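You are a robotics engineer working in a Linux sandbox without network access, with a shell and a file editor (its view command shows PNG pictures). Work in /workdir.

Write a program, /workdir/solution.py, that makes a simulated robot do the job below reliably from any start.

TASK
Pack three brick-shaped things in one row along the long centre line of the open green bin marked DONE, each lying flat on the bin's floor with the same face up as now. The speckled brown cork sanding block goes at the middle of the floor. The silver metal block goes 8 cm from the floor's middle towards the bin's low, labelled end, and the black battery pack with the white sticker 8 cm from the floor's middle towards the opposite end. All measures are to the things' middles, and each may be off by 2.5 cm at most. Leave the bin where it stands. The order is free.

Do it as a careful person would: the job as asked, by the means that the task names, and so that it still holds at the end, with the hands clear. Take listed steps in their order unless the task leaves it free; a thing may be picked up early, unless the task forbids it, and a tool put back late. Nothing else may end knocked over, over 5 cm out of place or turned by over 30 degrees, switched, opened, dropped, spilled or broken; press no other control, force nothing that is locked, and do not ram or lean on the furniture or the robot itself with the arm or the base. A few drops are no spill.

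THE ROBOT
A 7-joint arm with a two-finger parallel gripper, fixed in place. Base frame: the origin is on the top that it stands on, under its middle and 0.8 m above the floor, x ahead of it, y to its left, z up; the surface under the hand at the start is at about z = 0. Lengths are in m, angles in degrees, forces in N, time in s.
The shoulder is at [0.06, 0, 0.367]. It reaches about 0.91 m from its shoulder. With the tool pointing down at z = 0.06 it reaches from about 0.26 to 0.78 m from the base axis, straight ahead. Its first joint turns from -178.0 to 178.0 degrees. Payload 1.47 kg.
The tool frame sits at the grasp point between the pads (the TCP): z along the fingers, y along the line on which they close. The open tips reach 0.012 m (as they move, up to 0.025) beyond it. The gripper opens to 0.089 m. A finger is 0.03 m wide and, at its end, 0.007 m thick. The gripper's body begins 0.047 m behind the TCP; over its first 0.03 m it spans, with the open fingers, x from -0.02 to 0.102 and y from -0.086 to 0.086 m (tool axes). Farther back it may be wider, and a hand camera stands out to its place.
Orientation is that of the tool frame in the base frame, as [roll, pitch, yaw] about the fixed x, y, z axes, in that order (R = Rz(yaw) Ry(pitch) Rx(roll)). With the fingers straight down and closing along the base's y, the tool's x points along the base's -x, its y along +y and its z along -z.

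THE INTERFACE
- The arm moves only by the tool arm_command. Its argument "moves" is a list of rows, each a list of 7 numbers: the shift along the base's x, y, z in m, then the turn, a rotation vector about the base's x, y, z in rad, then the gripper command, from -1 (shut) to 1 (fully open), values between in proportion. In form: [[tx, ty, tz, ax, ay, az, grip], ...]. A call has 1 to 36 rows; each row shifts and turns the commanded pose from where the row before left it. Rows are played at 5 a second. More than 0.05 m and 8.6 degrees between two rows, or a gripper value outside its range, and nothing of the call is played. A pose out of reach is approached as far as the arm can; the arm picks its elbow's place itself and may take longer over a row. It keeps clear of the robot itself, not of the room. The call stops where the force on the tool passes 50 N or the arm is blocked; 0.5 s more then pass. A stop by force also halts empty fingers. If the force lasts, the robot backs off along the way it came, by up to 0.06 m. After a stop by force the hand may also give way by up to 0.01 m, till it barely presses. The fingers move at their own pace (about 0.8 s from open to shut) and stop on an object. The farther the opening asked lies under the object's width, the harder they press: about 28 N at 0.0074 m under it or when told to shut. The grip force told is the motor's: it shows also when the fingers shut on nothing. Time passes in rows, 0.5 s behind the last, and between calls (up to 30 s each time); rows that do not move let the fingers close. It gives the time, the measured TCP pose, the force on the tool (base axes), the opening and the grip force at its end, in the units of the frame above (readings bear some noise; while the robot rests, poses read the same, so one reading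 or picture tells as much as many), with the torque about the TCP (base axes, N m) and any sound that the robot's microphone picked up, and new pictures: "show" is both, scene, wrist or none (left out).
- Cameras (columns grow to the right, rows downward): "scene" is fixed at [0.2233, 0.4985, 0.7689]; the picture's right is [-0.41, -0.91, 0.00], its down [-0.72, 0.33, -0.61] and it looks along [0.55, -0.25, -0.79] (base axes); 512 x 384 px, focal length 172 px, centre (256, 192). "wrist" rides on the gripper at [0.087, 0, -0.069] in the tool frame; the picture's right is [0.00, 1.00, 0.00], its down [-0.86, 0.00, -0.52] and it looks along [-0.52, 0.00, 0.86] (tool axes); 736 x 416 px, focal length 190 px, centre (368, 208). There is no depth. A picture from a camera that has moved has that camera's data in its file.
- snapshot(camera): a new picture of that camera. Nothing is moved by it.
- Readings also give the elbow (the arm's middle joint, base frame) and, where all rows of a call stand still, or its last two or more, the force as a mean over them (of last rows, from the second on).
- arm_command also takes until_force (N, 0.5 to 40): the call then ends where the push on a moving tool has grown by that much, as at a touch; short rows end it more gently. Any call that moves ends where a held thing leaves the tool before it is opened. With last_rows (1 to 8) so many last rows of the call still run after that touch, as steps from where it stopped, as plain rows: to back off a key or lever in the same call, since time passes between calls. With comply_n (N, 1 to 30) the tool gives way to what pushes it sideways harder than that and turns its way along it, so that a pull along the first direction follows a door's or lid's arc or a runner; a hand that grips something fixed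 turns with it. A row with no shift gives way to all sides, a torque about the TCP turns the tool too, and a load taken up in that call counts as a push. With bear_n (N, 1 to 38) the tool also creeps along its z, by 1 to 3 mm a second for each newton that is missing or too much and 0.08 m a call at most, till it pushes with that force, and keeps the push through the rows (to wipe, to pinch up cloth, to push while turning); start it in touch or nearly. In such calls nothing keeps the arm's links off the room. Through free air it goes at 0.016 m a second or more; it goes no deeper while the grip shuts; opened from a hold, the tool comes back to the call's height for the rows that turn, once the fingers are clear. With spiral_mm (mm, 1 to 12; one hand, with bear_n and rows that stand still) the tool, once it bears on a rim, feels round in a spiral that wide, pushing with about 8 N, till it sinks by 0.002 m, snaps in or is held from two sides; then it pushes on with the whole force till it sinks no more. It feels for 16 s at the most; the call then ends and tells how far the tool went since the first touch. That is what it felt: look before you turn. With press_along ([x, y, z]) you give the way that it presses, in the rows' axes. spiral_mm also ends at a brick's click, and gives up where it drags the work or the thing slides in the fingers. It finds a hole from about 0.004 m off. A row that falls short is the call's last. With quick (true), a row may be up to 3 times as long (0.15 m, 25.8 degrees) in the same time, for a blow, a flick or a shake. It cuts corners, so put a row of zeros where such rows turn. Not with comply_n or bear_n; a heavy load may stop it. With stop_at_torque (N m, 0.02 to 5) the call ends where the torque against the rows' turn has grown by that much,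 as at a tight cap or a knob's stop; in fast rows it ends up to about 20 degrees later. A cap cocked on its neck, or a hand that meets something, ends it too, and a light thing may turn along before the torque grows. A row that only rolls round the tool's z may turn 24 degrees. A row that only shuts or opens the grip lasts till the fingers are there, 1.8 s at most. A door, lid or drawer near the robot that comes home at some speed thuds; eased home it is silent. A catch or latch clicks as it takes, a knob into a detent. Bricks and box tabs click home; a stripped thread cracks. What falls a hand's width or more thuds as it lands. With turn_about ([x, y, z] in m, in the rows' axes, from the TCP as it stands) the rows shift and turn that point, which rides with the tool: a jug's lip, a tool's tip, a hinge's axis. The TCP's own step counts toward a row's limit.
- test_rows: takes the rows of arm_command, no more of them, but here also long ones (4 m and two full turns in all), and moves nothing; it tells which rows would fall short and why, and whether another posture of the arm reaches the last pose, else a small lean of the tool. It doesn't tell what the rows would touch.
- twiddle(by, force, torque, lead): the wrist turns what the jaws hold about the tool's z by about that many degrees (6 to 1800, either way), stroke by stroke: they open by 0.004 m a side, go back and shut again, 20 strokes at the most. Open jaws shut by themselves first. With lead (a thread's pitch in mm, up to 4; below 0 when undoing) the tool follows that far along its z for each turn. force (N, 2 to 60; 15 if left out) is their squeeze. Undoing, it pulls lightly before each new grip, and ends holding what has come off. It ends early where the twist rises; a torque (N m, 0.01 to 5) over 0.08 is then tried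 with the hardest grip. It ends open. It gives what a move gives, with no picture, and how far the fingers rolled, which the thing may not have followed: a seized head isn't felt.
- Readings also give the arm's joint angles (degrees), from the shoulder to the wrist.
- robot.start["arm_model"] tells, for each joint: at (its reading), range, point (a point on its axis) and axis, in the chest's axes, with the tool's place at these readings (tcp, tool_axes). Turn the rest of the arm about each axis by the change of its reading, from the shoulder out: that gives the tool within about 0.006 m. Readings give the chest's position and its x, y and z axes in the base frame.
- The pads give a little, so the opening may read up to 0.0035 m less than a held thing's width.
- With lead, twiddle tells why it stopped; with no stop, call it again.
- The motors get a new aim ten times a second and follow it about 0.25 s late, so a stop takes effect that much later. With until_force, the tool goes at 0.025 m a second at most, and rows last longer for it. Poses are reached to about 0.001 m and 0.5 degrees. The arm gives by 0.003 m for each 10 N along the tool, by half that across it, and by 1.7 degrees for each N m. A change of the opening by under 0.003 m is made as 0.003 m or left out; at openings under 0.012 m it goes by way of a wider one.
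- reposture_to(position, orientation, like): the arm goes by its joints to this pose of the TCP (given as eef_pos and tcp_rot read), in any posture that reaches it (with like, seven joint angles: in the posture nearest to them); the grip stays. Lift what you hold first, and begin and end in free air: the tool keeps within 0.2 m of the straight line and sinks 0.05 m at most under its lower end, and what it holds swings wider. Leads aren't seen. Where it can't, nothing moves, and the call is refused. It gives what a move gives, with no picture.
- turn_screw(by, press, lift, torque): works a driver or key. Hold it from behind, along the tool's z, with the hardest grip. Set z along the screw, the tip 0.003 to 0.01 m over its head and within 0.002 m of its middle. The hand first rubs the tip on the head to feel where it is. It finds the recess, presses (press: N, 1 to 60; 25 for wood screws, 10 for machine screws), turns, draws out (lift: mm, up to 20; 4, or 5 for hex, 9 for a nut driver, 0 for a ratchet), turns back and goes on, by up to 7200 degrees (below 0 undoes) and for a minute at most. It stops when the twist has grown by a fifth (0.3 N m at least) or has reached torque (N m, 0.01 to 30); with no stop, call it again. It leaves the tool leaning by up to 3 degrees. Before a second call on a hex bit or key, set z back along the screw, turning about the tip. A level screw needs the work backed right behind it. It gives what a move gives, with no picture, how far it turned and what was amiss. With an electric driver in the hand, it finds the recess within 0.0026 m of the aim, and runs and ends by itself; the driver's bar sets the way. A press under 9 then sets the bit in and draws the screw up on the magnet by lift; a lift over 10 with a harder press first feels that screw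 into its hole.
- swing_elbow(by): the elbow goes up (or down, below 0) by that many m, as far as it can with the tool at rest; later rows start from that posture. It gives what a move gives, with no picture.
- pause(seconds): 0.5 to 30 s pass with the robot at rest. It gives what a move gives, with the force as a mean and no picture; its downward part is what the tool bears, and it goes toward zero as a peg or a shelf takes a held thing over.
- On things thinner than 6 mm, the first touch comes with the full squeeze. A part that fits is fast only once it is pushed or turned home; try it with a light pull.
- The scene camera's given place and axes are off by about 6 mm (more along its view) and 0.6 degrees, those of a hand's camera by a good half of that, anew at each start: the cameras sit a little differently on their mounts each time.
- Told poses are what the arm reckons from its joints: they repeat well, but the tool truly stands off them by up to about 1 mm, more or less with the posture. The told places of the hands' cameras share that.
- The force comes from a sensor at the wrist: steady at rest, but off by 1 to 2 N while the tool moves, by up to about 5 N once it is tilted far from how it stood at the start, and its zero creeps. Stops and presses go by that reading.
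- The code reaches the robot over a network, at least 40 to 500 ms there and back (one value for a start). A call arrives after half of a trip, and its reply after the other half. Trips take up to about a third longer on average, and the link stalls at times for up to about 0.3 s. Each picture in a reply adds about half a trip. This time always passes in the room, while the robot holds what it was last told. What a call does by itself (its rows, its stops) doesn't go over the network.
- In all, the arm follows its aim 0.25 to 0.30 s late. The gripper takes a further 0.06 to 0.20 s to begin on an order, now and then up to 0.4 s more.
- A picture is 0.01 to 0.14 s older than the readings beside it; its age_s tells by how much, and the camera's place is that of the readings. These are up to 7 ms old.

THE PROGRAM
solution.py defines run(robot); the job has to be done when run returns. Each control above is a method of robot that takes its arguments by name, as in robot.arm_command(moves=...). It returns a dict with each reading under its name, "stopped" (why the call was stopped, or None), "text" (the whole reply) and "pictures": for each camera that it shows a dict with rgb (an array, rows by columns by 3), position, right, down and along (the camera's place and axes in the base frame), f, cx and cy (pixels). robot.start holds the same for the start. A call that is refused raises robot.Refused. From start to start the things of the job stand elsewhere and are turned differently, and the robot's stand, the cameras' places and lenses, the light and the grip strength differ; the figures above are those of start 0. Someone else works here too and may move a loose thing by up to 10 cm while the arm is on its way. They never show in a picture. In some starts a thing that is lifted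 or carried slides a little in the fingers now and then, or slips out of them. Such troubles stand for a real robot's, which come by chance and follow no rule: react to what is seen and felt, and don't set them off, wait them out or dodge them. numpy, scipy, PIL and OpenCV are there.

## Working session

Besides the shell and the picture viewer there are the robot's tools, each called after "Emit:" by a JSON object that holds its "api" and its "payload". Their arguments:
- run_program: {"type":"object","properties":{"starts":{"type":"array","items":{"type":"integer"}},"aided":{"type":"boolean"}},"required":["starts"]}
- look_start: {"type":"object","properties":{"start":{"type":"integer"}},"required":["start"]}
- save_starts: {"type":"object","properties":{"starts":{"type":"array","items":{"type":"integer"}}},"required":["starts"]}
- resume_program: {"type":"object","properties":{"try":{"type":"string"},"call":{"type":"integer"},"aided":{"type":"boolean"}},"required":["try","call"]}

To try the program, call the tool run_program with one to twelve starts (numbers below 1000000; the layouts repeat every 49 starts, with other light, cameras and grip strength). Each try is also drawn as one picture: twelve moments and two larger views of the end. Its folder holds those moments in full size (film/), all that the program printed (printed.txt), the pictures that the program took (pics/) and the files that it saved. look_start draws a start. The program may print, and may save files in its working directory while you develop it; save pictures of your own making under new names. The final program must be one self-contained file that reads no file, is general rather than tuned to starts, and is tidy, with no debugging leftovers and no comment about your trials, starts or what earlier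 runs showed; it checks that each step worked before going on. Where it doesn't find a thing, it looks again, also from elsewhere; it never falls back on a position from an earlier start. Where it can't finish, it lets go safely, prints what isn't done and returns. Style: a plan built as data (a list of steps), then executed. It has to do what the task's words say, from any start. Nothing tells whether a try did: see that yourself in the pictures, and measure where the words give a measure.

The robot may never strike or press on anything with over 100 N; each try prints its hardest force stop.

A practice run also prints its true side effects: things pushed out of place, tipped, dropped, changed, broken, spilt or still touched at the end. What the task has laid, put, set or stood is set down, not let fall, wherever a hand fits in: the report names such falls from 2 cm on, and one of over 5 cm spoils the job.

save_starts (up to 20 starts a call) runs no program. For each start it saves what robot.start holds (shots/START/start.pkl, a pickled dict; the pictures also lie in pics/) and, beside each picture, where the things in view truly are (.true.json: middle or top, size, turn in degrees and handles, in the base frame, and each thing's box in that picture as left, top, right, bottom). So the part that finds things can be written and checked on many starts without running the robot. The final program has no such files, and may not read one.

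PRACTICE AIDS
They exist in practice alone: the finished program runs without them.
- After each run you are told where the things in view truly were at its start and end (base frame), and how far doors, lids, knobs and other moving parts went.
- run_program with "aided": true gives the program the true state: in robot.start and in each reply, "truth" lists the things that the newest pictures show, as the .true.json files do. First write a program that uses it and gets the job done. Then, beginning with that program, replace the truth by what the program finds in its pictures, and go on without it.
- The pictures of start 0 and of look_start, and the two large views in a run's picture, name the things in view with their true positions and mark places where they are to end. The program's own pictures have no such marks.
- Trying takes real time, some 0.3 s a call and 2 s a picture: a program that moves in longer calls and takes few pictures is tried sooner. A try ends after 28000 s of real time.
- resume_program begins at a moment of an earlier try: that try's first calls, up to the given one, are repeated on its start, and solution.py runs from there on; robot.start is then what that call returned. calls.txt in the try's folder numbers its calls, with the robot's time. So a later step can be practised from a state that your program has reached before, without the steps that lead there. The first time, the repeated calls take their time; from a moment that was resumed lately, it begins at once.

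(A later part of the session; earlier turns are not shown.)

```bash
cd /workdir; cat src/a_head.py src/b_vision.py
```

```text
"""Packs the cork block, the silver block and the battery pack in a row in the green bin.

Things are found by fitting their known outlines to the camera pictures. Every handling is
planned as a list of steps against a model of the hand, the arm and the bench, and the steps
are then carried out and checked one by one. A thing that can't be gripped well where it lies
is first dragged or pushed to a better place.
"""
import itertools
from dataclasses import dataclass, field
from functools import cached_property

import cv2
import numpy as np
from scipy.ndimage import maximum_filter, minimum_filter
from scipy.spatial.transform import Rotation

# ---------------------------------------------------------------- geometry


def unit(vectors):
    return vectors / np.maximum(np.linalg.norm(vectors, axis=-1, keepdims=True), 1e-9)


def dot(a, b):
    return np.sum(a * b, axis=-1)


def wrap(degrees, period=360):
    return (degrees + period / 2) % period - period / 2


def grid(*axes):
    """All combinations of the given values, one to a row."""
    return np.array(list(itertools.product(*axes)), float)


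def frame(x=0, y=0, z=0, roll=0, pitch=0, yaw=0):
    """The 4x4 pose with this position and these angles; arrays give a stack of poses."""
    values = np.stack(np.broadcast_arrays(x, y, z, roll, pitch, yaw), -1).astype(float)
    shape = values.shape[:-1]
    turns = Rotation.from_euler("xyz", values[..., 3:].reshape(-1, 3), degrees=True)
    pose = np.zeros(shape + (4, 4))
    pose[..., :3, :3] = turns.as_matrix().reshape(shape + (3, 3))
    pose[..., :3, 3] = values[..., :3]
    pose[..., 3, 3] = 1
    return pose


def shifted(pose, offset):
    """The pose moved by an offset in base axes."""
    offset = np.asarray(offset, float)
    return frame(offset[..., 0], offset[..., 1], offset[..., 2]) @ pose


def turned(pose, vectors):
    return vectors @ np.swapaxes(pose[..., :3, :3], -1, -2)


def placed(pose, points):
    return turned(pose, points) + pose[..., None, :3, 3]


def place_of(pose):
    return pose[..., :3, 3]


def yaw_of(pose):
    return np.degrees(np.arctan2(pose[..., 1, 0], pose[..., 0, 0]))


inverse = np.linalg.inv
UP = np.array([0.0, 0.0, 1.0])
CORNERS = grid((-0.5, 0.5), (-0.5, 0.5), (-0.5, 0.5))


@dataclass
class Box:
    pose: np.ndarray
    size: np.ndarray

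    def distance(self, points):
        """Signed distance of the points from the box."""
        beyond = np.abs((points - place_of(self.pose)) @ self.pose[:3, :3]) - np.asarray(self.size) / 2
        outside = np.maximum(beyond, 0)
        deepest = np.maximum(np.maximum(beyond[..., 0], beyond[..., 1]), beyond[..., 2])
        return np.sqrt(np.einsum("...i,...i", outside, outside)) + np.minimum(deepest, 0)

    def ray_length(self, eye, rays):
        """How far each ray runs, in its own lengths, till it meets the box."""
        start = (eye - place_of(self.pose)) @ self.pose[:3, :3]
        along = rays @ self.pose[:3, :3] + 1e-9
        reach = np.sign(along) * np.asarray(self.size) / 2
        enter, leave = ((-reach - start) / along).max(-1), ((reach - start) / along).min(-1)
        return np.where((enter < leave) & (enter > 0), enter, np.inf)


# ---------------------------------------------------------------- the robot's own shape

SHOULDER = np.array([0.06, 0.0, 0.367])
UPPER_ARM, FOREARM = np.hypot(0.0525, 0.293), np.hypot(0.0775, 0.3425)
UPPER_ARM_BEND, FOREARM_BEND = np.arctan2(0.0525, 0.293), np.arctan2(0.0775, 0.3425)
WRIST_LENGTH, WRIST_OFFSET = 0.247, 0.076
FULL_OPENING = 0.089
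FINGER_WIDTH, FINGER_THICKNESS = 0.03, 0.007
HAND_CAMERA = np.array([0.087, 0.0, -0.069])
CAMERA_SLANT = 31.0
PLATE = Box(frame(0, 0.045, 0.085), (0.28, 0.35, 0.03))
ARM_FOOT = Box(frame(0.06, 0, 0.26), (0.13, 0.13, 0.32))
STAND_COLUMNS = (  # x, y, radius, top: pedestal, the arm's foot, pole, the pole's foot
    (0.0, 0.0, 0.15, 0.07), (0.06, 0.0, 0.066, 0.42), (-0.11, 0.17, 0.03, 1.5), (-0.11, 0.17, 0.045, 0.13))


def tip_reach(opening):
    """How far the finger tips stand beyond the TCP at this opening."""
    return np.sqrt(0.055 ** 2 - (opening / 2 - 0.009) ** 2) - 0.030


def hand_spheres(opening):
    """Spheres that cover the hand, as rows of x, y, z and radius in tool axes; fingers first."""
    half, tip = opening / 2, tip_reach(opening)
    crank = np.arctan2(tip + 0.030, half - 0.009) - np.radians(25)
    knuckle = [(0, 0.035 + arm * np.cos(crank), -0.091 + arm * np.sin(crank), 0.009) for arm in (0.047, 0.03)]
    finger = [(x, half + out, tip - back, radius) for out, back, radius, xs in (
        (0.0035, 0.003, 0.004, np.linspace(-0.012, 0.012, 5)), (0.0035, 0.010, 0.004, np.linspace(-0.012, 0.012, 5)),
        (0.0065, 0.020, 0.007, (-0.009, 0, 0.009)), (0.0065, 0.031, 0.007, (-0.009, 0, 0.009)),
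        (0.010, 0.043, 0.009, (-0.008, 0.008)), (0.017, 0.053, 0.010, (-0.007, 0.007)),
        (0.025, 0.062, 0.010, (-0.006, 0.006))) for x in xs]
    body = [(0, y, -0.071, 0.026) for y in (-0.028, 0, 0.028)] + [
        (0, -0.022, -0.10, 0.033), (0, 0.022, -0.10, 0.033), (0, -0.011, -0.135, 0.04), (0, 0.011, -0.135, 0.04),
        (0, 0, -0.17, 0.045), (0, 0, -0.21, 0.045), (0, 0, -0.25, 0.045), (-0.044, 0, -0.099, 0.025),
        (0.093, 0, -0.083, 0.019), (0.07, 0, -0.10, 0.011), (0.05, 0, -0.112, 0.011)]
    side = np.array(finger + knuckle)
    return np.vstack([np.stack([side, side * [1, -1, 1, 1]], 1).reshape(-1, 4), body])


FINGER_SPHERES, TIP_SPHERES = 48, 32

# ---------------------------------------------------------------- what is looked for


@dataclass
class Outline:
    """Points on a body's edges, where `inside` colour meets `outside` colour when the edge is a contour."""
    edges: np.ndarray  # per edge: start, end, the two face normals, the outward direction
    inside: str
    outside: str
    weight: float = 1.0

    def __post_init__(self):
        start, end, *normals = np.swapaxes(np.array(self.edges, float), 0, 1)
        lengths = np.linalg.norm(end - start, axis=1)
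        counts = np.maximum(2, np.round(70 * lengths / lengths.sum())).astype(int)
        edge = np.repeat(np.arange(len(counts)), counts)
        share = np.concatenate([(np.arange(n) + 0.8) / (n + 0.6) for n in counts])
        self.points = start[edge] + share[:, None] * (end - start)[edge]
        self.spans = ((end - start) / counts[:, None])[edge]
        self.first, self.second, self.outward = (n[edge] for n in normals)


def box_edges(size, middle=(0, 0, 0)):
    edges = []
    for a, b in itertools.combinations(CORNERS, 2):
        if np.sum(a != b) == 1:
            first, second = np.diag(a + b)[a == b]
            edges.append((a * size + middle, b * size + middle, first, second, first + second))
    return edges


def decal_edges(middle, across, along, normal):
    corners = [np.array(middle) + i * np.array(across) / 2 + j * np.array(along) / 2
               for i, j in ((-1, -1), (1, -1), (1, 1), (-1, 1))]
    return [(a, b, normal, (0, 0, 0), (a + b) / 2 - middle) for a, b in zip(corners, np.roll(corners, -1, 0))]


BIN_LENGTH, BIN_WIDTH, BIN_HEIGHT, BIN_LOW_END, BIN_CUT = 0.26, 0.20, 0.089, 0.045, 0.044
BIN_WALL, BIN_LIP, BIN_FLOOR = 0.004, 0.0035, 0.004


def bin_edges():
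    """The bin's edges; its frame lies under the floor's middle, with x towards the high end."""
    x, y, lip = BIN_LENGTH / 2, BIN_WIDTH / 2, BIN_LIP
    ahead, slope = np.array([1.0, 0, 0]), np.array([-1.0, 0, 1])
    edges = [((x, -y, BIN_HEIGHT), (x, y, BIN_HEIGHT), UP, ahead),
             ((-x, -y, BIN_LOW_END), (-x, y, BIN_LOW_END), UP, -ahead),
             ((x, -y, 0), (x, y, 0), -UP, ahead), ((-x, -y, 0), (-x, y, 0), -UP, -ahead)]
    for sign in (-1, 1):
        side = np.array([0.0, sign, 0])
        edges += [((BIN_CUT - x, sign * (y + lip), BIN_HEIGHT), (x, sign * (y + lip), BIN_HEIGHT), UP, side),
                  ((BIN_CUT - x, sign * y, BIN_HEIGHT), (-x, sign * y, BIN_LOW_END), slope, side),
                  ((-x, sign * y, 0), (x, sign * y, 0), -UP, side),
                  ((x, sign * y, 0), (x, sign * y, BIN_HEIGHT), ahead, side),
                  ((-x, sign * y, 0), (-x, sign * y, BIN_LOW_END), -ahead, side)]
    return [(*edge, edge[2] + edge[3]) for edge in edges]


def bin_walls(pose):
    x, y, thick = BIN_LENGTH / 2, BIN_WIDTH / 2, BIN_WALL + BIN_LIP
    inset = (BIN_WALL - BIN_LIP) / 2
    walls = [Box(frame(end * (x - BIN_WALL / 2), 0, height / 2), (BIN_WALL, BIN_WIDTH, height))
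             for end, height in ((1, BIN_HEIGHT), (-1, BIN_LOW_END + 0.003))]
    for side in (inset - y, y - inset):
        walls += [Box(frame(BIN_CUT / 2, side, BIN_HEIGHT / 2), (BIN_LENGTH - BIN_CUT, thick, BIN_HEIGHT)),
                  Box(frame(BIN_CUT - x, side, 0.045, pitch=45), (0.064, thick, 0.064))]
    return [Box(pose @ wall.pose, wall.size) for wall in walls]


def finger_outline(opening):
    size = (FINGER_WIDTH, FINGER_THICKNESS, 0.014)
    tip = tip_reach(opening)
    edges = [edge for side in (-1, 1)
             for edge in box_edges(size, (0, side * (opening + FINGER_THICKNESS) / 2, tip - size[2] / 2))
             if max(edge[0][2], edge[1][2]) > tip - 0.001]
    return Outline(edges, "black", "not black")


@dataclass(eq=False)
class Thing:
    name: str
    size: np.ndarray  # long side, short side, height
    outlines: list
    fill: np.ndarray  # points that show the colour inside its first outline
    slot: float = None  # its goal along the bin's centre line, towards the high end
    pose: np.ndarray = None
    doubt: float = np.inf  # how far off the pose may be
    support: float = 0.0  # how well the last picture bore the pose out
    last_seen: np.ndarray = None
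    set_down: bool = False

    @property
    def is_bin(self):
        return self.slot is None

    def boxes(self):
        if self.pose is None:
            return []
        return bin_walls(self.pose) if self.is_bin else [Box(self.pose, self.size)]


def make_things():
    def brick(name, size, slot, inside, outside, *marks):
        fill = grid((-0.37, 0.37) if marks else np.linspace(-0.37, 0.37, 5), (-0.3, 0, 0.3), (0.5,)) * size
        return Thing(name, np.array(size), [Outline(box_edges(size), inside, outside), *marks], fill, slot)

    sticker = Outline(decal_edges((0, 0, 0.0225), (0.036, 0, 0), (0, 0.038, 0), UP), "white", "black")
    return [brick("cork sanding block", (0.11, 0.062, 0.03), 0.0, "cork", "not cork"),
            brick("silver block", (0.07, 0.045, 0.022), -0.08, "grey", "green"),
            brick("battery pack", (0.075, 0.05, 0.045), 0.08, "black", "not black", sticker)]


def make_bin():
    label = decal_edges((-BIN_LENGTH / 2, 0, 0.022), (0, 0.155, 0), (0, 0, 0.035), (-1, 0, 0))
    outlines = [Outline(bin_edges(), "bin", "not bin"), Outline(label, "grey", "green", 0.3)]
    fill = grid(np.linspace(-0.1, 0.11, 6), np.linspace(-0.085, 0.085, 5), (0.045,))
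    return Thing("bin", np.array([BIN_LENGTH, BIN_WIDTH, BIN_HEIGHT]), outlines, fill)


# ---------------------------------------------------------------- pictures


def above(values, level, softness):
    return 0.5 + 0.5 * np.tanh((values - level) / softness)


def colour_maps(rgb):
    """For each kind of surface, how much each pixel looks like it (0 to 1)."""
    smooth = cv2.GaussianBlur(rgb.astype(np.float32), (0, 0), 0.6) + 8
    light = smooth[..., 1]
    red, blue = np.log(smooth[..., 0] / light), np.log(smooth[..., 2] / light)
    green = above(-red, 0.3, 0.08) * above(-blue, 0.04, 0.06)
    matlike = (red < -0.45) & (blue < -0.12) & (blue > -0.42) & (light > 55)
    known = matlike.mean() > 0.02
    mat_blue = np.median(blue[matlike]) if known else -0.27
    light = light / (np.percentile(light[matlike], 60) if known else 115.0)
    bin_green = green * above(-blue, 0.14 - mat_blue, 0.05)
    plain = above(-np.hypot(red, blue), -0.3, 0.08)
    maps = {"green": green, "bin": bin_green, "mat": green - bin_green, "plain": plain, "bright": above(light, 1.05, 0.1),
            "cork": above(red, 0.02, 0.08) * above(-blue, 0.17, 0.06) * above(blue + 1.5 * red, -0.55, 0.1),
            "grey": plain * above(light, 0.62, 0.08), "white": plain * above(light, 1.0, 0.2),
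            "black": above(-light, -0.72, 0.12) * above(red, -0.42, 0.1)}
    maps.update({"not " + name: 1 - maps[name] for name in ("bin", "cork", "black")})
    return {name: values.astype(np.float32) for name, values in maps.items()}


class View:
    """One picture with its camera; `hand` is the tool's pose and opening if the camera rides on it."""

    def __init__(self, picture, hand=None):
        self.told_eye = self.eye = np.array(picture["position"], float)
        self.axes = np.array([picture[name] for name in ("right", "down", "along")], float)
        self.focal, self.centre = picture["f"], np.array([picture["cx"], picture["cy"]]) - 0.5
        self.maps, self.blurs, self.hand = colour_maps(picture["rgb"]), {}, hand
        self.height, self.width = picture["rgb"].shape[:2]
        pixels = np.stack(np.meshgrid(np.arange(0.5, self.width, 2), np.arange(0.5, self.height, 2)), -1)
        self.rays = unit((pixels - self.centre) / self.focal @ self.axes[:2] + self.axes[2])
        self.correct(np.zeros(3), 0.005)

    def correct(self, mount_error, doubt=0.0015):
        """Moves a hand camera to where it truly sits, and notes which pixels the hand covers."""
        self.open = np.ones(self.rays.shape[:2], bool)
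        if self.hand is None:
            return
        tool, opening = self.hand
        self.eye = self.told_eye + tool[:3, :3] @ mount_error
        spheres = hand_spheres(opening)[:FINGER_SPHERES]
        towards = placed(tool, spheres[:, :3]) - self.eye
        self.open = (self.rays @ towards.T < np.sqrt(dot(towards, towards) - (spheres[:, 3] + doubt) ** 2)).all(-1)
        body_edge = self.project(placed(tool, np.array([[0.025, 0, -0.047 + doubt]])))[0, 1]
        self.open[int(body_edge / 2):] = False

    def project(self, points):
        seen = (points - self.eye) @ self.axes.T
        pixels = seen[..., :2] / np.maximum(seen[..., 2:], 1e-3) * self.focal + self.centre
        return np.where(seen[..., 2:] > 0.01, np.clip(pixels, -1e4, 1e4), -1e4)

    def colour(self, name, blur=0.0):
        level = int(np.round(2 * np.log2(max(blur, 0.5))))
        if (name, level) not in self.blurs:
            self.blurs[name, level] = cv2.GaussianBlur(self.maps[name], (0, 0), 2 ** (level / 2))
        return self.blurs[name, level]

    def unhidden(self, boxes, nearer_than=np.inf):
        """The pixels that show neither the hand nor one of the boxes."""
        clear = self.open.copy()
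        for box in boxes:
            corners = self.project(placed(box.pose, CORNERS * box.size)) / 2
            behind = corners.min() == -5e3
            (left, top), (right, bottom) = np.maximum([corners.min(0), corners.max(0) + 2 + behind * 1e4], 0).astype(int)
            window = np.s_[top:bottom, left:right]
            clear[window] &= box.ray_length(self.eye, self.rays[window]) >= nearer_than
        return cv2.resize(clear.astype(np.float32), (self.width, self.height))

    def read(self, image, points):
        return read(image, self.project(points))


def read(image, pixels):
    """The image's values at these pixels; 0 beyond its border."""
    flat = pixels.reshape(-1, pixels.shape[-2], 2).astype(np.float32)
    return cv2.remap(image, flat, None, cv2.INTER_LINEAR).reshape(pixels.shape[:-1])


def match(view, mask, outline, poses, scale):
    """For each pose: the share of the contour that the picture confirms, and the share in sight."""
    points = placed(poses, outline.points)
    to_eye = view.eye - points
    contour = (dot(turned(poses, outline.first), to_eye) > 0) != (dot(turned(poses, outline.second), to_eye) > 0)
    pixels = view.project(points)
    span = (view.project(points + 0.01 * turned(poses, outline.spans)) - pixels) * 100
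    normal = unit(span[..., ::-1] * [1, -1])
    normal *= np.sign(dot(normal, view.project(points + 1e-3 * turned(poses, outline.outward)) - pixels))[..., None]
    reach = np.clip(scale * view.focal / np.linalg.norm(to_eye, axis=-1).mean(), 1.3, 24)
    inner, outer = pixels - reach * normal, pixels + reach * normal
    lengths = contour * np.minimum(np.linalg.norm(span, axis=-1), 12 * view.focal * np.linalg.norm(outline.spans[0]))
    in_sight = lengths * read(mask, inner) * read(mask, outer)
    contrast = read(view.colour(outline.inside, 0.6 * reach), inner) * read(view.colour(outline.outside, 0.6 * reach), outer)
    total = lengths.sum(-1) + 1e-6
    return (in_sight * contrast).sum(-1) / total, in_sight.sum(-1) / total


@dataclass
class Fit:
    pose: np.ndarray
    support: float  # how well the pictures bear it out, 0 to 1
    in_sight: float  # share of its contour that isn't hidden
    doubt: float


class Fitter:
    """Fits a thing's outlines to a set of views, in which the boxes may hide part of it."""

    def __init__(self, thing, views, near, boxes):
        self.thing, self.views = thing, views
        ranges = [np.linalg.norm(view.eye - near) for view in views]
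        self.masks = [view.unhidden(boxes, np.inf if thing.is_bin else far) for view, far in zip(views, ranges)]
        doubts = np.array([0.001 + 0.01 * far if view.hand else 0.01 + 0.01 * far for view, far in zip(views, ranges)])
        self.weights, self.doubt = 1 / doubts / np.sum(1 / doubts), doubts.min()

    def contours(self, poses, scale):
        """Per outline and pose, the shares confirmed and in sight."""
        return sum(weight * np.array([match(view, mask, outline, poses, scale) for outline in self.thing.outlines])
                   for view, mask, weight in zip(self.views, self.masks, self.weights))

    def filled(self, poses):
        points, shown, in_sight = placed(poses, self.thing.fill), 0.01, 0.02
        for view, mask, weight in zip(self.views, self.masks, self.weights):
            seen = weight * view.read(mask, points)
            shown += np.mean(seen * view.read(view.maps[self.thing.outlines[0].inside], points), -1)
            in_sight += np.mean(seen, -1)
        return shown / in_sight

    def best_of(self, poses, scale, costs=0):
        confirmed, in_sight = np.tensordot([outline.weight for outline in self.thing.outlines],
                                           self.contours(poses, scale), 1)
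        return poses[np.argmax(confirmed - 0.2 * in_sight + (scale > 0.004) * 0.5 * self.filled(poses) - costs)]

    def judge(self, pose):
        confirmed, in_sight = self.contours(pose[None], max(0.003, 0.4 * self.doubt))[..., 0].T
        weights = np.array([outline.weight for outline in self.thing.outlines])
        support = weights @ confirmed / (weights @ in_sight + 0.04)
        if not self.thing.is_bin:
            support = min(support, 1.6 * np.min(confirmed / (in_sight + 0.04)))
        support *= min(1, self.filled(pose[None])[0] / 0.8)
        return Fit(pose, support, in_sight[0], self.doubt / max(in_sight[0], 0.1))

    def refine(self, pose, scale, freedoms=("x", "y", "yaw")):
        """Climbs to the best pose nearby, from coarse to fine, moving it in its own axes."""
        units = [1 if name in "xyz" else np.degrees(2 / self.thing.size[0]) for name in freedoms]
        steps = grid(*[(0, -1, 1)] * len(freedoms))
        while scale > 0.001:
            for size in (0.5, 0.2):
                nudges = frame(**dict(zip(freedoms, (steps * units).T * scale * size)))
                for _ in range(6):
                    last, pose = pose, self.best_of(pose @ nudges, scale, 0.004 * size * np.abs(steps).sum(1))
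                    if np.array_equal(last, pose):
                        break
            scale /= 2
        return self.judge(pose)


def mount_error(views):
    """Where the hand camera sits, against its told place, as the fingers in its pictures show."""
    outlines = [finger_outline(view.hand[1]) for view in views]
    whole, offset = np.ones_like(views[0].maps["mat"]), np.zeros(3)
    for scale, step, count in ((0.003, 0.002, 4), (0.0015, 0.0007, 3), (0.0008, 0.00025, 3)):
        offsets = offset + step * grid(*[range(-count, count + 1)] * 3)
        scores = sum(match(view, whole, outline, view.hand[0] @ frame(*offsets.T), scale)[0]
                     for view, outline in zip(views, outlines))
        offset = offsets[np.argmax(scores)]
    return -offset


# ---------------------------------------------------------------- the bench from above

CELL = 0.005
CHART_CORNER = np.array([-0.8, -1.2])
CHART = np.stack(np.meshgrid(np.arange(-0.8, 1.3, CELL), np.arange(-1.2, 1.2, CELL)), -1)


def chart_points(height):
    return np.concatenate([CHART, np.full(CHART.shape[:2] + (1,), height)], -1)


def chart_value(chart, points):
    cells = np.clip(np.round((points[..., :2] - CHART_CORNER) / CELL).astype(int), 0, np.array(chart.shape[::-1]) - 1)
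    return chart[cells[..., 1], cells[..., 0]]


def spread(chart, metres):
    return cv2.GaussianBlur(chart, (0, 0), metres / CELL)


def likely_places(thing, view, allowed, count=4):
    """The places on the chart where the view shows a patch of the thing's colours and size."""
    points = chart_points(thing.size[2] / (2 if thing.is_bin else 1))
    mask = view.unhidden([PLATE, ARM_FOOT])
    body, mark = (view.read(view.maps[outline.inside] * mask, points) for outline in (thing.outlines[0], thing.outlines[-1]))
    if thing.is_bin or len(thing.outlines) == 1:
        response = spread(body, thing.size[1] / 4) - spread(body, thing.size[0] * 0.6)
    else:
        response = 4 * (spread(mark, 0.012) - spread(mark, 0.045)) * spread(body, 0.022)
    peaks = (response == maximum_filter(response, int(thing.size[1] / CELL))) & (response > 0.12) & allowed
    return CHART[peaks][np.argsort(-response[peaks])[:count]]


def fit_near(thing, views, spot, boxes):
    """Fits a thing that lies flat at about this spot, however it is turned; the best fit comes first."""
    fitter = Fitter(thing, views, spot, boxes)
    scale = thing.size[1] / 8
    offsets = np.arange(-3, 4) * scale
    x, y, yaw = grid(spot[0] + offsets, spot[1] + offsets, np.arange(0, 180, 15)).T
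    fits = [fitter.refine(fitter.best_of(frame(x, y, spot[2], yaw=yaw), scale), scale)]
    if thing.is_bin:
        fits += [fitter.refine(fits[0].pose @ frame(yaw=turn), scale) for turn in (90, 180, 270)]
    return sorted(fits, key=lambda fit: -fit.support)
```

```bash
cd /workdir; cat src/c_room.py src/d_motion.py src/e_world.py
```

```text
WALL_SETBACK, CLUTTER_HEIGHT = 0.07, 0.05


def distance_to(cells):
    return np.minimum(cv2.distanceTransform((~cells).astype(np.uint8), cv2.DIST_L2, 5) * CELL, 10)


def without_slivers(cells, width):
    return distance_to(distance_to(~cells) > width / 2) <= width / 2


class Bench:
    """What the pictures have shown of the bench: its mat, the clutter on it and the wall behind it."""

    def __init__(self):
        self.mat, self.plain, self.searched = (np.zeros(CHART.shape[:2], bool) for _ in range(3))
        self.darker_side, self.wall_normal, self.wall_offset = np.zeros(3), UP, np.inf
        self.inside = self.clutter_gap = np.ones(CHART.shape[:2], np.float32)

    def note(self, view, boxes):
        points = chart_points(0)
        ranges = np.linalg.norm(points - view.eye, axis=-1)
        shown = (view.read(view.unhidden(boxes), points) > 0.9) & (ranges < 2.4 * view.eye[2])
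        self.mat |= without_slivers(shown & (view.read(view.maps["mat"], points) > 0.7), 0.015)
        if view.hand:
            self.searched |= shown & (ranges < 0.55)
            self.plain |= shown & (view.read(view.maps["plain"], points) > 0.5)
        top = without_slivers(self.mat, 0.06)
        top = self.mat & (distance_to(top) < 0.2) | (np.linalg.norm(CHART, axis=-1) < 0.1)
        border = cv2.convexHull(cv2.findNonZero(top.astype(np.uint8)))
        covered = cv2.fillConvexPoly(np.zeros(top.shape, np.uint8), border, 1) > 0
        self.inside = distance_to(~covered) - distance_to(covered)
        self.find_wall(view, border[:, 0] * CELL + CHART_CORNER)

    def note_clutter(self, boxes):
        """Clutter is whatever stands on the mat, plain in colour, and isn't one of the boxes."""
        clutter = self.plain & ~self.mat & (self.inside > 0)
        for box in [*boxes, Box(PLATE.pose, (0.3, 0.37, 0.2))]:
            clutter[clutter] = box.distance(chart_points(0)[clutter]) > 0.02
        self.clutter_gap = distance_to(without_slivers(clutter, 0.025))

    def find_wall(self, view, corners):
        """The wall runs along that long side beyond which the pictures are darker; the aisle's floor is bright."""
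        normals = frame(yaw=np.arange(0, 180, 0.5))[:, :3, 0]
        normal = normals[np.argmin(np.ptp(corners @ normals[:, :2].T, axis=0))]
        clear = view.unhidden([PLATE])
        for side in (normal, -normal):
            along = np.cross(side, UP)
            spread_out = corners @ along[:2]
            points = grid(np.linspace(spread_out.min(), spread_out.max(), 30), [np.max(corners @ side[:2]) + WALL_SETBACK],
                          (0.11, 0.15, 0.19)) @ [along, side, UP]
            in_front = (points[0] - view.eye) @ side > 0
            self.darker_side += side * (view.read((1 - 2 * view.maps["bright"]) * clear, points).mean() if in_front else -1)
        self.wall_normal = normal * np.sign(normal @ self.darker_side)
        self.wall_offset = np.max(corners @ self.wall_normal[:2]) + WALL_SETBACK
# ---------------------------------------------------------------- postures and routes

IMPOSSIBLE = 100.0
TURNED_DOWN = frame(roll=180)


def posture(tools):
    """The joint angles, elbow and wrist with which the arm, its elbow up, holds the tool at these poses."""
    along = tools[..., :3, 2]
    flange = place_of(tools) - WRIST_LENGTH * along
    lever = outward = unit((flange - SHOULDER) * [1, 1, 0])
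    for _ in range(4):
        lever = unit(lever - dot(lever, along)[..., None] * along)
        wrist = flange - WRIST_OFFSET * lever
        out = unit((wrist - SHOULDER) * [1, 1, 0])
        ahead, high = dot(wrist - SHOULDER, out), wrist[..., 2] - SHOULDER[2]
        span = np.hypot(ahead, high) + 1e-6
        upper = np.arctan2(ahead, high) - np.arccos(np.clip(
            (UPPER_ARM ** 2 + span ** 2 - FOREARM ** 2) / (2 * UPPER_ARM * span), -1, 1))
        lower = np.arctan2(ahead - UPPER_ARM * np.sin(upper), high - UPPER_ARM * np.cos(upper)) + FOREARM_BEND
        forearm = np.sin(lower)[..., None] * out + np.cos(lower)[..., None] * UP
        across = forearm - dot(forearm, along)[..., None] * along
        found, lever = lever, across * np.sign(dot(across, outward))[..., None] + 0.3 * outward
    elbow = SHOULDER + UPPER_ARM * (np.sin(upper)[..., None] * out + np.cos(upper)[..., None] * UP)
    bend = np.arctan2(dot(found, forearm), dot(along, forearm))
    hinge, level = np.cross(found, along), np.cross(UP, out)
    joints = [np.arctan2(out[..., 1], out[..., 0]), upper - UPPER_ARM_BEND, 0 * upper, lower - upper + UPPER_ARM_BEND,
              np.arctan2(dot(np.cross(level, hinge), forearm), dot(level, hinge)), bend,
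              np.arctan2(-dot(tools[..., :3, 0], hinge), dot(tools[..., :3, 0], found))]
    return np.degrees(np.stack(joints, -1)), elbow, wrist


def chain(joints):
    """The tool's pose, the elbow and the wrist at these joint angles."""
    q = np.moveaxis(np.asarray(joints, float), -1, 0)
    elbow = frame(*SHOULDER, pitch=q[1], yaw=q[0]) @ frame(yaw=q[2]) @ frame(0.0525, 0, 0.293, pitch=q[3])
    wrist = elbow @ frame(-0.0775, 0, 0.3425, pitch=q[5], yaw=q[4])
    return wrist @ frame(-WRIST_OFFSET, 0, WRIST_LENGTH, yaw=q[6] + 180), place_of(elbow), place_of(wrist)


def from_polar(bearing, radius, height, lean, sway, spin):
    """A tool pose about the shoulder's axis; without lean, sway and spin it points down, camera outwards."""
    return frame(SHOULDER[0], yaw=bearing) @ frame(radius, 0, height, sway, -lean) @ frame(yaw=spin) @ TURNED_DOWN


def polar_place(point):
    x, y, _ = np.moveaxis(point - SHOULDER, -1, 0)
    return np.degrees(np.arctan2(y, x)), np.hypot(x, y)


def to_polar(tool):
    bearing, radius = polar_place(place_of(tool))
    pitch, sway, spin = Rotation.from_matrix((frame(yaw=-bearing) @ tool @ TURNED_DOWN)[:3, :3]).as_euler("YXZ", degrees=True)
    last_joint = posture(tool)[0][6]
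    return np.array([bearing, radius, tool[2, 3], -pitch, sway, wrap(spin + last_joint) - last_joint])


def backed(tools, distance):
    """The tool drawn back along its own axis; several distances add a last axis to the stack."""
    back = frame(z=-np.asarray(distance, float))
    return tools @ back if back.ndim == 2 else tools[..., None, :, :] @ back


def pinch(margin, least, comfortable):
    """A cost that grows as a margin shrinks from comfortable (0) to the least allowed (1), and then leaps."""
    return np.maximum((comfortable - margin) / (comfortable - least), 0) ** 2 + IMPOSSIBLE * (margin < least)


class Room:
    """Rates tool poses by the room that they leave between the robot, its load and everything else."""

    def __init__(self, bench, boxes, failed):
        self.bench, self.boxes, self.failed = bench, [PLATE, *boxes], failed

    def gap(self, points, radii):
        """The least distance of each set of spheres from the boxes and the robot's stand."""
        gaps = [box.distance(points) for box in self.boxes]
        for x, y, radius, top in STAND_COLUMNS:
            aside, over = np.hypot(points[..., 0] - x, points[..., 1] - y) - radius, points[..., 2] - top
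            gaps.append(np.where((aside > 0) & (over > 0), np.hypot(aside, over), np.maximum(aside, over)))
        return (np.min(gaps, 0) - radii).min(-1)

    def clutter(self, points, radii):
        gaps = np.hypot(chart_value(self.bench.clutter_gap, points), np.maximum(points[..., 2] - CLUTTER_HEIGHT, 0)) - radii
        return 4 * np.clip(1 - gaps.min(-1) / 0.02, 0, 2) ** 2

    def wall(self, points, radii):
        return pinch((self.bench.wall_offset - points @ self.bench.wall_normal - radii).min(-1), 0.03, 0.1)

    def body_strain(self, tools, elbow, wrist, opening, comfort, least=0.004):
        spheres = hand_spheres(opening)
        points, radii = placed(tools, spheres[:, :3]), spheres[:, 3]
        arm = np.stack([elbow, (elbow + wrist) / 2, (elbow + 3 * wrist) / 4, wrist], -2)
        return (pinch(self.gap(points, radii), least, comfort) + self.clutter(points, radii) + self.wall(points, radii)
                + pinch((points[..., FINGER_SPHERES:, 2] - radii[FINGER_SPHERES:]).min(-1), 0.008, 0.02)
                + self.wall(arm, 0.07) + pinch(self.gap(arm[..., 1:, :], 0.055), 0.002, 0.03))

    def strain(self, tools, opening, comfort=0.015):
        """How ill the arm and the empty hand fit at these poses."""
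        joints, elbow, wrist = posture(tools)
        span = np.linalg.norm(wrist - SHOULDER, axis=-1)
        folded = polar_place(place_of(backed(tools, WRIST_LENGTH)))[1]
        return (self.body_strain(tools, elbow, wrist, opening, comfort) + pinch(UPPER_ARM + FOREARM - span, 0.004, 0.025)
                + pinch(span, 0.15, 0.18) + pinch(folded, 0.17, 0.22) + pinch(180 - np.abs(joints[..., 6]), 18, 45)
                + pinch(180 - np.abs(joints[..., 0]), 6, 20) + IMPOSSIBLE * self.failed_near(tools))

    def failed_near(self, tools):
        near = np.zeros(tools.shape[:-2], bool)
        for pose in self.failed:
            near |= np.linalg.norm((tools - pose)[..., :3, :] * [0.05, 0.05, 0.05, 1], axis=(-2, -1)) < 0.015
        return near

    def load_strain(self, thing, poses, comfort=0.015, least=0.004):
        """How ill a thing fits at these poses."""
        points = placed(poses, thing.outlines[0].points)
        off_bench = 3 * np.clip(1 - chart_value(self.bench.inside, place_of(poses)) / 0.07, 0, 3) ** 2
        return pinch(self.gap(points, 0), least, comfort) + self.clutter(points, 0) + off_bench

    def route(self, start, goal, opening, thing=None, grip=None):
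        """The tool poses of a free way between two poses, or None; a thing may be held in the given grip."""
        first, last = to_polar(start), to_polar(goal)
        swing = np.radians(min(abs(last[0] - first[0]), 150)) + 1e-3
        count = 3 + int(np.max(np.abs(last - first) / [1.6 / max(first[1], last[1]), 0.03, 1, 8, 8, 10]))
        share = np.linspace(0, 1, count)
        values = first + share[:, None] * (last - first)
        chord = np.sin(swing) / (np.sin((1 - share) * swing) / first[1] + np.sin(share * swing) / last[1])
        heights = np.arange(min(first[2], last[2]), max(first[2], last[2], 0.2) + 0.1, 0.02)
        bulges = np.array([0, 0.03, 0.06, 0.1, 0.14, 0.18, 0.23])
        bearing, _, _, lean, sway, spin = values.T[..., None, None]
        tools = from_polar(bearing, chord[:, None, None] + bulges, heights[:, None], lean, sway, spin)
        ends = [(index, np.argmin(np.abs(heights - pose[2, 3])), 0) for index, pose in ((0, start), (count - 1, goal))]
        tools[ends[0]], tools[ends[1]] = start, goal
        costs = 0.2 + bulges + self.strain(tools, opening, 0.04)
        if thing is None:
            costs += np.maximum(0.16 - heights[:, None], 0) * 10 + IMPOSSIBLE * (heights[:, None] < 0.035)
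        else:
            held = tools @ inverse(grip)
            underside = placed(held, CORNERS * thing.size)[..., 2].min(-1)
            costs += self.load_strain(thing, held, 0.04) + pinch(underside, 0.005, 0.04) + 2 * underside
        costs[ends[0]] = costs[ends[1]] = 0.1
        nodes = cheapest_way(costs, *ends)
        if costs[nodes].max() < IMPOSSIBLE:
            return tools[nodes]

    def swing_strain(self, joints, goals, opening):
        """How ill the arm fits on its way by the joints from these angles to each of the goals."""
        way = np.linspace(np.broadcast_to(joints, goals.shape), goals, 24, axis=-2)
        return self.body_strain(*chain(way[..., 2:, :]), opening, 0.08, 0.02).max(-1)


def cheapest_way(costs, start, goal):
    """The index of the cheapest chain of neighbouring cells from start to goal."""
    to_go, last = np.full(costs.shape, np.inf), None
    to_go[goal] = 0
    while not np.array_equal(to_go, last):
        last, to_go = to_go, np.minimum(to_go, costs + minimum_filter(to_go, 3, mode="nearest"))
    nodes = [start]
    while nodes[-1] != goal:
        around = np.clip(nodes[-1] + grid(*[(-1, 0, 1)] * costs.ndim).astype(int), 0, np.array(costs.shape) - 1)
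        nodes.append(tuple(around[np.argmin(to_go[tuple(around.T)])]))
    return tuple(np.transpose(nodes))
# ---------------------------------------------------------------- what is known

CONFIRMED = 0.008  # the doubt under which a pose is good enough to act on
WELL_SUPPORTED = 0.55


def mismatch(thing, first, second):
    """How far the thing's corners lie apart between two poses."""
    corners = CORNERS * thing.size
    gaps = np.linalg.norm(placed(first, corners)[:, None] - placed(second, corners), axis=-1)
    return gaps.diagonal().max() if thing.is_bin else gaps.min(1).max()


class World:
    """The bench, the bin and the three things, as the pictures have shown them so far."""

    def __init__(self):
        self.bench, self.bin, self.bricks = Bench(), make_bin(), make_things()
        self.things = [self.bin, *self.bricks]
        self.failed = []  # tool poses that the arm didn't get to

    def boxes(self, without=None):
        return [box for thing in self.things if thing is not without for box in thing.boxes()]

    def room(self, without=None):
        return Room(self.bench, self.boxes(without), self.failed)

    def screens(self, thing=None):
        """What may hide the thing from a camera."""
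        return [PLATE, ARM_FOOT, *self.boxes(thing)]

    def in_bin(self, point):
        return self.bin.pose is not None and Box(self.bin.pose, self.bin.size).distance(np.append(point[:2], 0.02)) < 0

    def resting_at(self, thing, point):
        return np.append(point[:2], 0 if thing.is_bin else thing.size[2] / 2 + BIN_FLOOR * self.in_bin(point))

    def slot_error(self, thing):
        if max(thing.doubt, self.bin.doubt) > CONFIRMED:
            return np.inf
        return np.linalg.norm((inverse(self.bin.pose) @ thing.pose)[:2, 3] - [thing.slot, 0])

    def update(self, view, held=None):
        """Takes in a picture: follows the things that are known well, and looks for the others."""
        self.bench.note(view, self.screens())
        for thing in self.things:
            if thing is not held and thing.doubt <= CONFIRMED and view.hand:
                self.follow(thing, view)
            elif thing is not held and thing.doubt > CONFIRMED:
                self.seek(thing, view)
        self.bench.note_clutter(self.boxes())

    def follow(self, thing, view):
        fitter = Fitter(thing, [view], place_of(thing.pose), self.screens(thing))
        expected = fitter.judge(thing.pose)
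        if expected.in_sight < 0.3 or expected.doubt > CONFIRMED:
            return
        fit = fitter.refine(thing.pose, 0.004)
        if fit.support < WELL_SUPPORTED:
            thing.doubt, thing.support = 2 * CONFIRMED, 0
        elif fit.doubt < 1.6 * thing.doubt or mismatch(thing, fit.pose, thing.pose) > 2 * fit.doubt:
            thing.pose, thing.doubt, thing.support = fit.pose, min(fit.doubt, CONFIRMED), fit.support

    def seek(self, thing, view):
        """Takes the thing's best fit in the view, if that is better than what is known."""
        allowed = (self.bench.inside > -0.03) & (polar_place(chart_points(0))[1] < 1.0)
        if not view.hand:
            allowed &= ~self.bench.searched
        guesses = [] if thing.pose is None or not view.hand else [place_of(thing.pose)]
        for spot in [*guesses, *likely_places(thing, view, allowed)]:
            fit, *rivals = fit_near(thing, [view], self.resting_at(thing, spot), self.screens(thing))
            unclear = rivals and (rivals[0].support > fit.support - 0.05 or fit.in_sight < 0.6)
            if unclear or fit.support < WELL_SUPPORTED:
                fit.doubt = max(fit.doubt, 2 * CONFIRMED)
            same_place = thing.pose is not None and np.linalg.norm(place_of(fit.pose - thing.pose)) < 0.05
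            better = fit.doubt < 0.8 * thing.doubt or fit.doubt < 1.2 * thing.doubt and fit.support > thing.support
            if fit.in_sight > 0.3 and fit.support > 0.4 and (better if same_place else fit.support > thing.support):
                thing.pose, thing.doubt, thing.support = fit.pose, fit.doubt, fit.support

    def forget(self, thing):
        thing.last_seen, thing.pose, thing.doubt, thing.support = place_of(thing.pose), None, np.inf, 0

    def next_to_search(self, thing, eye):
        """The place most worth a look: much of the bench around it is unseen, and it is near."""
        radius = polar_place(chart_points(0))[1]
        unseen = (self.bench.inside > 0.02) & ~self.bench.searched & (radius < 0.95)
        unseen &= np.linalg.norm(CHART, axis=-1) > 0.16
        near = eye if thing.last_seen is None else thing.last_seen
        worth = spread(unseen.astype(np.float32), 0.08) * unseen / (0.3 + np.linalg.norm(CHART - near[:2], axis=-1))
        if worth.max() > 0.1:
            return np.append(CHART.reshape(-1, 2)[np.argmax(worth)], 0)
```

```bash
cd /workdir; cat src/f_plans.py
```

```text
# ---------------------------------------------------------------- plans

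HOVER = 0.07  # how far back along its axis the tool stops for a last look
RELEASE = 0.012  # how much wider than a thing the fingers open to let it go
CLEAR_OF_RIM = BIN_HEIGHT + 0.03


@dataclass
class Plan:
    """A list of steps, each the name of a method of Packer and its arguments."""
    cost: float = np.inf
    steps: list = field(default_factory=list)


def cheapest(plans):
    return min([Plan(), *(plan for plan in plans if plan.cost < IMPOSSIBLE)], key=lambda plan: plan.cost)


def lowest(costs):
    return np.unravel_index(np.argmin(costs), costs.shape)


def turning(tool, tools):
    """A small cost for turning the tool from where it is."""
    return 0.1 * np.linalg.norm((tools - tool)[..., :3, :3], axis=(-2, -1))


def viewpoints(world, spot, extent, earlier=()):
    """Tool poses from which the hand camera sees a spot well and anew, with their costs."""
    lean, sway, spin, distance = grid(range(-45, 46, 15), (-20, 0, 20), range(-135, 136, 27), (0, 0.06, 0.12, 0.2)).T
    tools = from_polar(polar_place(spot)[0], 0, 0, lean, sway, spin)
    rays = (tools @ frame(pitch=-0.7 * CAMERA_SLANT))[:, :3, 2]
    eyes = spot - rays * (0.14 + 0.75 * extent + distance)[:, None]
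    tools[:, :3, 3] = eyes - tools[:, :3, :3] @ HAND_CAMERA
    around = spot + extent / 3 * grid((-1, 0, 1), (-1, 0, 1), (0,))
    hidden = np.min([box.ray_length(eyes[:, None], around - eyes[:, None]) for box in world.screens()
                     if box.distance(spot) > 0], 0) < 0.97
    costs = 8 * hidden.mean(1) + 4 * (1 + rays[:, 2]) + 5 * distance + (sway / 40) ** 2
    for tool in earlier:
        costs += 4 * np.exp(-np.sum((eyes - placed(tool, HAND_CAMERA[None])) ** 2, -1) / 0.1 ** 2)
    return tools, costs + pinch(tools[:, 2, 3], 0.07, 0.13)


@dataclass
class Grips:
    """Ways to grip a thing across one of its widths: tool poses in the thing's frame, and their costs."""
    width: float
    opening: float
    poses: np.ndarray
    costs: np.ndarray

    def only(self, index):
        return Grips(self.width, self.opening, self.poses[index], self.costs[index])

    def best(self, extra_costs, count):
        order = np.argsort(self.costs + extra_costs)[:count]
        return Grips(self.width, self.opening, self.poses[order], (self.costs + extra_costs)[order])


def grips_on(thing, leans, rolls, offsets, heights):
    """Grips across each width that the fingers span. A lean keeps the pads flat on the thing; a roll doesn't."""
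    for turn, width, length in ((0, *thing.size[1::-1]), (90, *thing.size[:2])):
        if width > FULL_OPENING - 0.012:
            continue
        side, lean, roll, offset, height = grid((0, 180), leans, rolls, offsets, heights).T
        poses = frame(yaw=turn + side) @ frame(offset * (length / 2 - 0.01), roll=roll, pitch=lean) @ TURNED_DOWN
        poses = backed(poses, tip_reach(width) - 0.006)
        spheres = hand_spheres(width)
        poses[:, 2, 3] += height + 0.004 - thing.size[2] / 2 - placed(poses, spheres[:10, :3])[..., 2].min(1)
        points = placed(poses, spheres[:, :3])
        tips = np.sort(points[:, :10, 2].reshape(-1, 5, 2), 1)[:, :3].mean(1).max(1)
        palm = Box(np.eye(4), thing.size).distance(points[:, FINGER_SPHERES:]) - spheres[FINGER_SPHERES:, 3]
        costs = (2 * pinch(thing.size[2] / 2 + 0.003 - tips, 0.005, 0.016) + pinch(palm.min(1), 0.004, 0.01)
                 + pinch(height, 0.002, 0.007) + (lean / 45) ** 2 + np.abs(roll) / 7 + 2 * offset ** 2)
        for opening in sorted({min(width + spare, FULL_OPENING) for spare in (0.016, 0.03)}):
            yield Grips(width, opening, poses, costs + pinch(opening - width, 0.008, 0.028)).only(costs < IMPOSSIBLE)


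def pushed(thing, tools, shift, count, friction=0.4):
    """The thing's poses as the shut fingers move on from each of these poses by the shift, count times."""
    spheres = hand_spheres(0)[:TIP_SPHERES]
    poses, each = np.repeat(thing.pose[None], len(tools), 0), np.arange(len(tools))
    gyration = 0.27 * np.hypot(*thing.size[:2])
    for index in range(1, count + 1):
        points = placed(inverse(poses) @ shifted(tools, index * shift), spheres[:, :3])
        nearest = np.clip(points, -thing.size / 2, thing.size / 2)
        depths = spheres[:, 3] - np.linalg.norm(nearest - points, axis=-1)
        deepest = each, np.argmax(depths, 1)
        normal = unit((nearest - points)[deepest] * [1, 1, 0])
        tangent, lever = np.cross(UP, normal), np.cross(UP, nearest[deepest]) / gyration
        move = turned(inverse(poses), shift[:, None])[:, 0]
        sticking = move - lever * (dot(lever, move) / (1 + dot(lever, lever)))[:, None]
        slant = np.clip(dot(sticking, tangent) / np.maximum(dot(sticking, normal), 1e-9), -friction, friction)
        force = normal + tangent * slant[:, None]
        force *= (np.maximum(depths[deepest], 0) / np.maximum(1 + dot(lever, normal) * dot(lever, force), 0.5))[:, None]
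        poses = poses @ frame(force[:, 0], force[:, 1], yaw=np.degrees(dot(lever, force) / gyration))
        yield poses


class Planner:
    """Plans the next handling of one thing."""

    def __init__(self, world, thing, tool):
        self.world, self.thing, self.tool, self.room = world, thing, tool, world.room(without=thing)

    def slots(self):
        """The thing's poses at its place in the bin, with their costs."""
        thing = self.thing
        x, y, yaw = grid((0, -0.006, 0.006), (0, -0.009, 0.009), range(0, 360, 90)).T
        poses = self.world.bin.pose @ frame(thing.slot + x, y, BIN_FLOOR + thing.size[2] / 2, yaw=yaw)
        along_row = thing.size[(yaw // 90 % 2).astype(int)]
        costs = np.hypot(x, y) / 0.015 + pinch(0.085 - along_row, 0, 0.02) + self.room.load_strain(thing, poses)
        return poses[costs < IMPOSSIBLE], costs[costs < IMPOSSIBLE]

    def setting_costs(self, grips, goals, goal_costs):
        """For each grip and goal, the cost of lowering the thing there and letting go."""
        tools = goals @ grips.poses[:, None]
        strains = np.zeros(tools.shape[:2])
        for height in (0, 0.025, 0.05, CLEAR_OF_RIM):
            left = strains < IMPOSSIBLE
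            strains[left] = np.maximum(strains[left], self.room.strain(shifted(tools[left], height * UP), grips.width + RELEASE))
        return strains + goal_costs

    def taking_costs(self, grips, poses, lifted, backs=(0, 0.02, 0.045, HOVER)):
        """For each pose of the thing and each grip, the cost of reaching in and, if so asked, lifting it out."""
        tools = backed(poses[..., None, :, :] @ grips.poses, backs)
        costs = self.room.strain(tools, grips.opening).max(-1)
        if lifted:
            costs += self.room.load_strain(self.thing, tools @ inverse(grips.poses)[:, None], 0.005, -0.003).max(-1)
        return costs

    def reach_in(self, grips, index):
        tool = self.thing.pose @ grips.poses[index]
        return [("travel", backed(tool, HOVER), grips.opening, tool), ("confirm", self.thing), ("advance", tool),
                ("grip", self.thing, grips.width)]

    def pick(self):
        """Lifts the thing in a grip in which it can also be put into its place."""
        plans, slots = [], self.slots()
        for grips in grips_on(self.thing, range(-50, 51, 10), (-7, 0, 7), (-0.5, 0, 0.5), (0.004, 0.008, 0.018)):
            tools = self.thing.pose @ grips.poses
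            grips = grips.best(self.taking_costs(grips, self.thing.pose, True) + turning(self.tool, tools), 90)
            costs = grips.costs + self.setting_costs(grips, *slots).min(1, initial=np.inf)
            plans.append(Plan(costs.min(), self.reach_in(grips, np.argmin(costs)) + [("lift", self.thing)]))
        return cheapest(plans)

    def deliver(self, grip, width, goals, goal_costs, landmark=None):
        """Carries the held thing to the best of the goals and sets it down there."""
        costs = self.setting_costs(Grips(width, width, grip[None], np.zeros(1)), goals, goal_costs)[0]
        if costs.min(initial=np.inf) >= IMPOSSIBLE:
            return Plan()
        costs += turning(self.tool, goals @ grip)
        tool = goals[np.argmin(costs)] @ grip
        return Plan(costs.min(), [("travel", shifted(tool, CLEAR_OF_RIM * UP), None, tool), ("confirm", landmark),
                                  ("lower", tool), ("let_go", width + RELEASE)])

    def put_aside(self, grip, width, origin):
        """Sets the held thing down on free mat, to be gripped anew."""
        x, y, yaw = grid(np.arange(-3, 4) * 0.06, np.arange(-3, 4) * 0.06, range(0, 360, 60)).T
        goals = frame(origin[0, 3] + x, origin[1, 3] + y, self.thing.size[2] / 2, yaw=yaw_of(origin) + yaw)
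        costs = self.room.load_strain(self.thing, goals, 0.05) + self.in_the_bin(goals) + 5 * np.hypot(x, y)
        return self.deliver(grip, width, goals, costs)

    def in_the_bin(self, poses):
        return IMPOSSIBLE * np.array([self.world.in_bin(point) for point in place_of(poses)])

    @cached_property
    def later_grips(self):
        """Grips to judge a place by: those that serve for the bin, and leaning ones that serve for a drag."""
        sets = []
        for grips in grips_on(self.thing, (-20, 0, 20), (0,), (0,), (0.007, 0.018)):
            if grips.opening >= min(grips.width + 0.02, FULL_OPENING):
                sets.append(grips.best(np.minimum(self.setting_costs(grips, *self.slots()).min(1, initial=np.inf), 14), 6))
        grips = list(grips_on(self.thing, (-50, -25, 25, 50), (0,), (-0.8, 0.8), (0.005,)))[1]
        return sets + [grips.best(10, 16)]

    def awkwardness(self, poses):
        """What it would cost to pack the thing from these poses; finite even where that can't be done yet."""
        costs = np.min([(self.taking_costs(grips, poses, True, (0, HOVER)) + grips.costs).min(-1)
                        for grips in self.later_grips], 0)
        costs = np.where(costs < IMPOSSIBLE, np.minimum(costs, 25), 25 + 4 * np.log1p(np.maximum(costs - IMPOSSIBLE, 0)))
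        return costs + self.room.load_strain(self.thing, poses, 0.03, 0)

    def drag(self):
        """Grips the thing where that is possible and draws it over the mat to a better place."""
        thing, share = self.thing, np.linspace(0, 1, 7)
        heading, distance, turn = grid(np.radians(range(0, 360, 30)), (0.04, 0.09, 0.15), (-60, -30, 0, 30, 60)).T[..., None]
        ways = shifted(thing.pose @ frame(yaw=turn * share), (distance * share)[..., None] * np.stack(
            [np.cos(heading), np.sin(heading), 0 * heading], -1))
        costs = (self.room.load_strain(thing, ways[:, 1:], 0.012, 0).max(1) + self.awkwardness(ways[:, -1])
                 + 5 * distance[:, 0] + np.abs(turn[:, 0]) / 120)
        ways, costs = ways[np.argsort(costs)[:70]], np.sort(costs)[:70]
        plans = []
        for grips in grips_on(thing, range(-60, 61, 10), (-15, -8, 0, 8, 15), (-0.95, -0.5, 0, 0.5, 0.95), (0.003, 0.007)):
            grips = grips.best(self.taking_costs(grips, thing.pose, False), 14)
            if grips.costs[0] >= IMPOSSIBLE:
                continue
            tools = ways[:, None] @ grips.poses[:, None]
            totals = costs[:, None] + grips.costs / 2 + np.maximum(
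                self.room.strain(tools[:, :, 1:], grips.width).max(-1),
                self.room.strain(backed(tools[:, :, -1], (0, 0.03, HOVER)), grips.width + RELEASE).max(-1)) / 2
            totals[totals > IMPOSSIBLE / 2 - 1] = np.inf
            way, index = lowest(totals)
            path = [*shifted(tools[way, index], 0.002 * UP), tools[way, index, -1]]
            plans.append(Plan(totals.min() + 3, self.reach_in(grips, index) + [
                ("slide", path, thing, ways[way, -1]), ("let_go", grips.width + RELEASE)]))
        return cheapest(plans)

    def push_starts(self):
        """Poses of the shut fingers beside the thing, each with the direction into its nearest side."""
        thing, spheres = self.thing, hand_spheres(0)
        side, along, gap, height, lean, spin = grid(range(4), (-0.8, -0.4, 0, 0.4, 0.8), (0.015, 0.023, 0.034), (0.005, 0.014),
                                                    (-45, -25, 0, 25, 38, 50), (-90, 0, 90)).T
        depth, breadth = thing.size[side.astype(int) % 2] / 2, thing.size[1 - side.astype(int) % 2] / 2
        beside = thing.pose @ frame(yaw=90 * side) @ frame(depth + gap, along * breadth)
        tools = from_polar(polar_place(place_of(thing.pose))[0], 0, 0, lean, 0, spin)
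        tools[:, :3, 3] = place_of(beside)
        tools = backed(tools, tip_reach(0) - 0.003)
        tools[:, 2, 3] += height + 0.004 - placed(tools, spheres[:10, :3])[..., 2].min(1)
        costs = self.room.strain(backed(tools, (0, HOVER)), 0).max(-1) + (lean / 60) ** 2
        points = placed(backed(tools, (0, 0.015, 0.03)), spheres[:, :3])
        costs += pinch((thing.boxes()[0].distance(points) - spheres[:, 3]).min((1, 2)), 0.003, 0.007)
        keep = (costs < IMPOSSIBLE) & (height < thing.size[2] - 0.012)
        return tools[keep], yaw_of(beside[keep]) + 180, costs[keep]

    def push(self):
        """Nudges the thing with the shut fingers, where no grip reaches it."""
        tools, inward, costs = self.push_starts()
        if not len(tools):
            return Plan()
        index, slant = grid(range(len(tools)), (-50, -25, 0, 25, 50)).T
        tools, costs, stride = tools[index.astype(int)], costs[index.astype(int)], 0.0025
        shift = stride * frame(yaw=inward[index.astype(int)] + slant)[:, :3, 0]
        plans, in_the_way = [], np.zeros(len(tools))
        for count, poses in enumerate(pushed(self.thing, tools, shift, 48), 1):
            if count % 8:
                continue
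            ends = shifted(tools, count * shift)
            in_the_way = np.maximum(in_the_way, self.room.strain(backed(ends, (0, HOVER)), 0).max(-1)
                                    + self.room.load_strain(self.thing, poses, 0.012, 0))
            free = np.flatnonzero(in_the_way < IMPOSSIBLE)
            if not len(free):
                break
            outcomes = np.round(np.c_[poses[free, :2, 3] / 0.01, yaw_of(poses[free]) / 10])
            _, first, same = np.unique(outcomes, axis=0, return_index=True, return_inverse=True)
            totals = (costs + in_the_way)[free] / 2 + self.awkwardness(poses[free[first]])[same.ravel()]
            best = free[np.argmin(totals)]
            plans.append(Plan(totals.min() + 5 + 10 * count * stride, [
                ("travel", backed(tools[best], HOVER), 0.0, tools[best]), ("confirm", self.thing), ("advance", tools[best]),
                ("slide", [ends[best], shifted(ends[best], -2 * shift[best])], self.thing, poses[best]), ("back_out",)]))
        return cheapest(plans)

    def next_handling(self):
        """A pick if there is an easy one; else the best of a pick, a drag and a push."""
        plans = [self.pick()]
        for plan, good_enough in ((self.drag, 7), (self.push, 16)):
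            if cheapest(plans).cost > good_enough and not self.world.in_bin(place_of(self.thing.pose)):
                plans.append(plan())
        return cheapest(plans)
```

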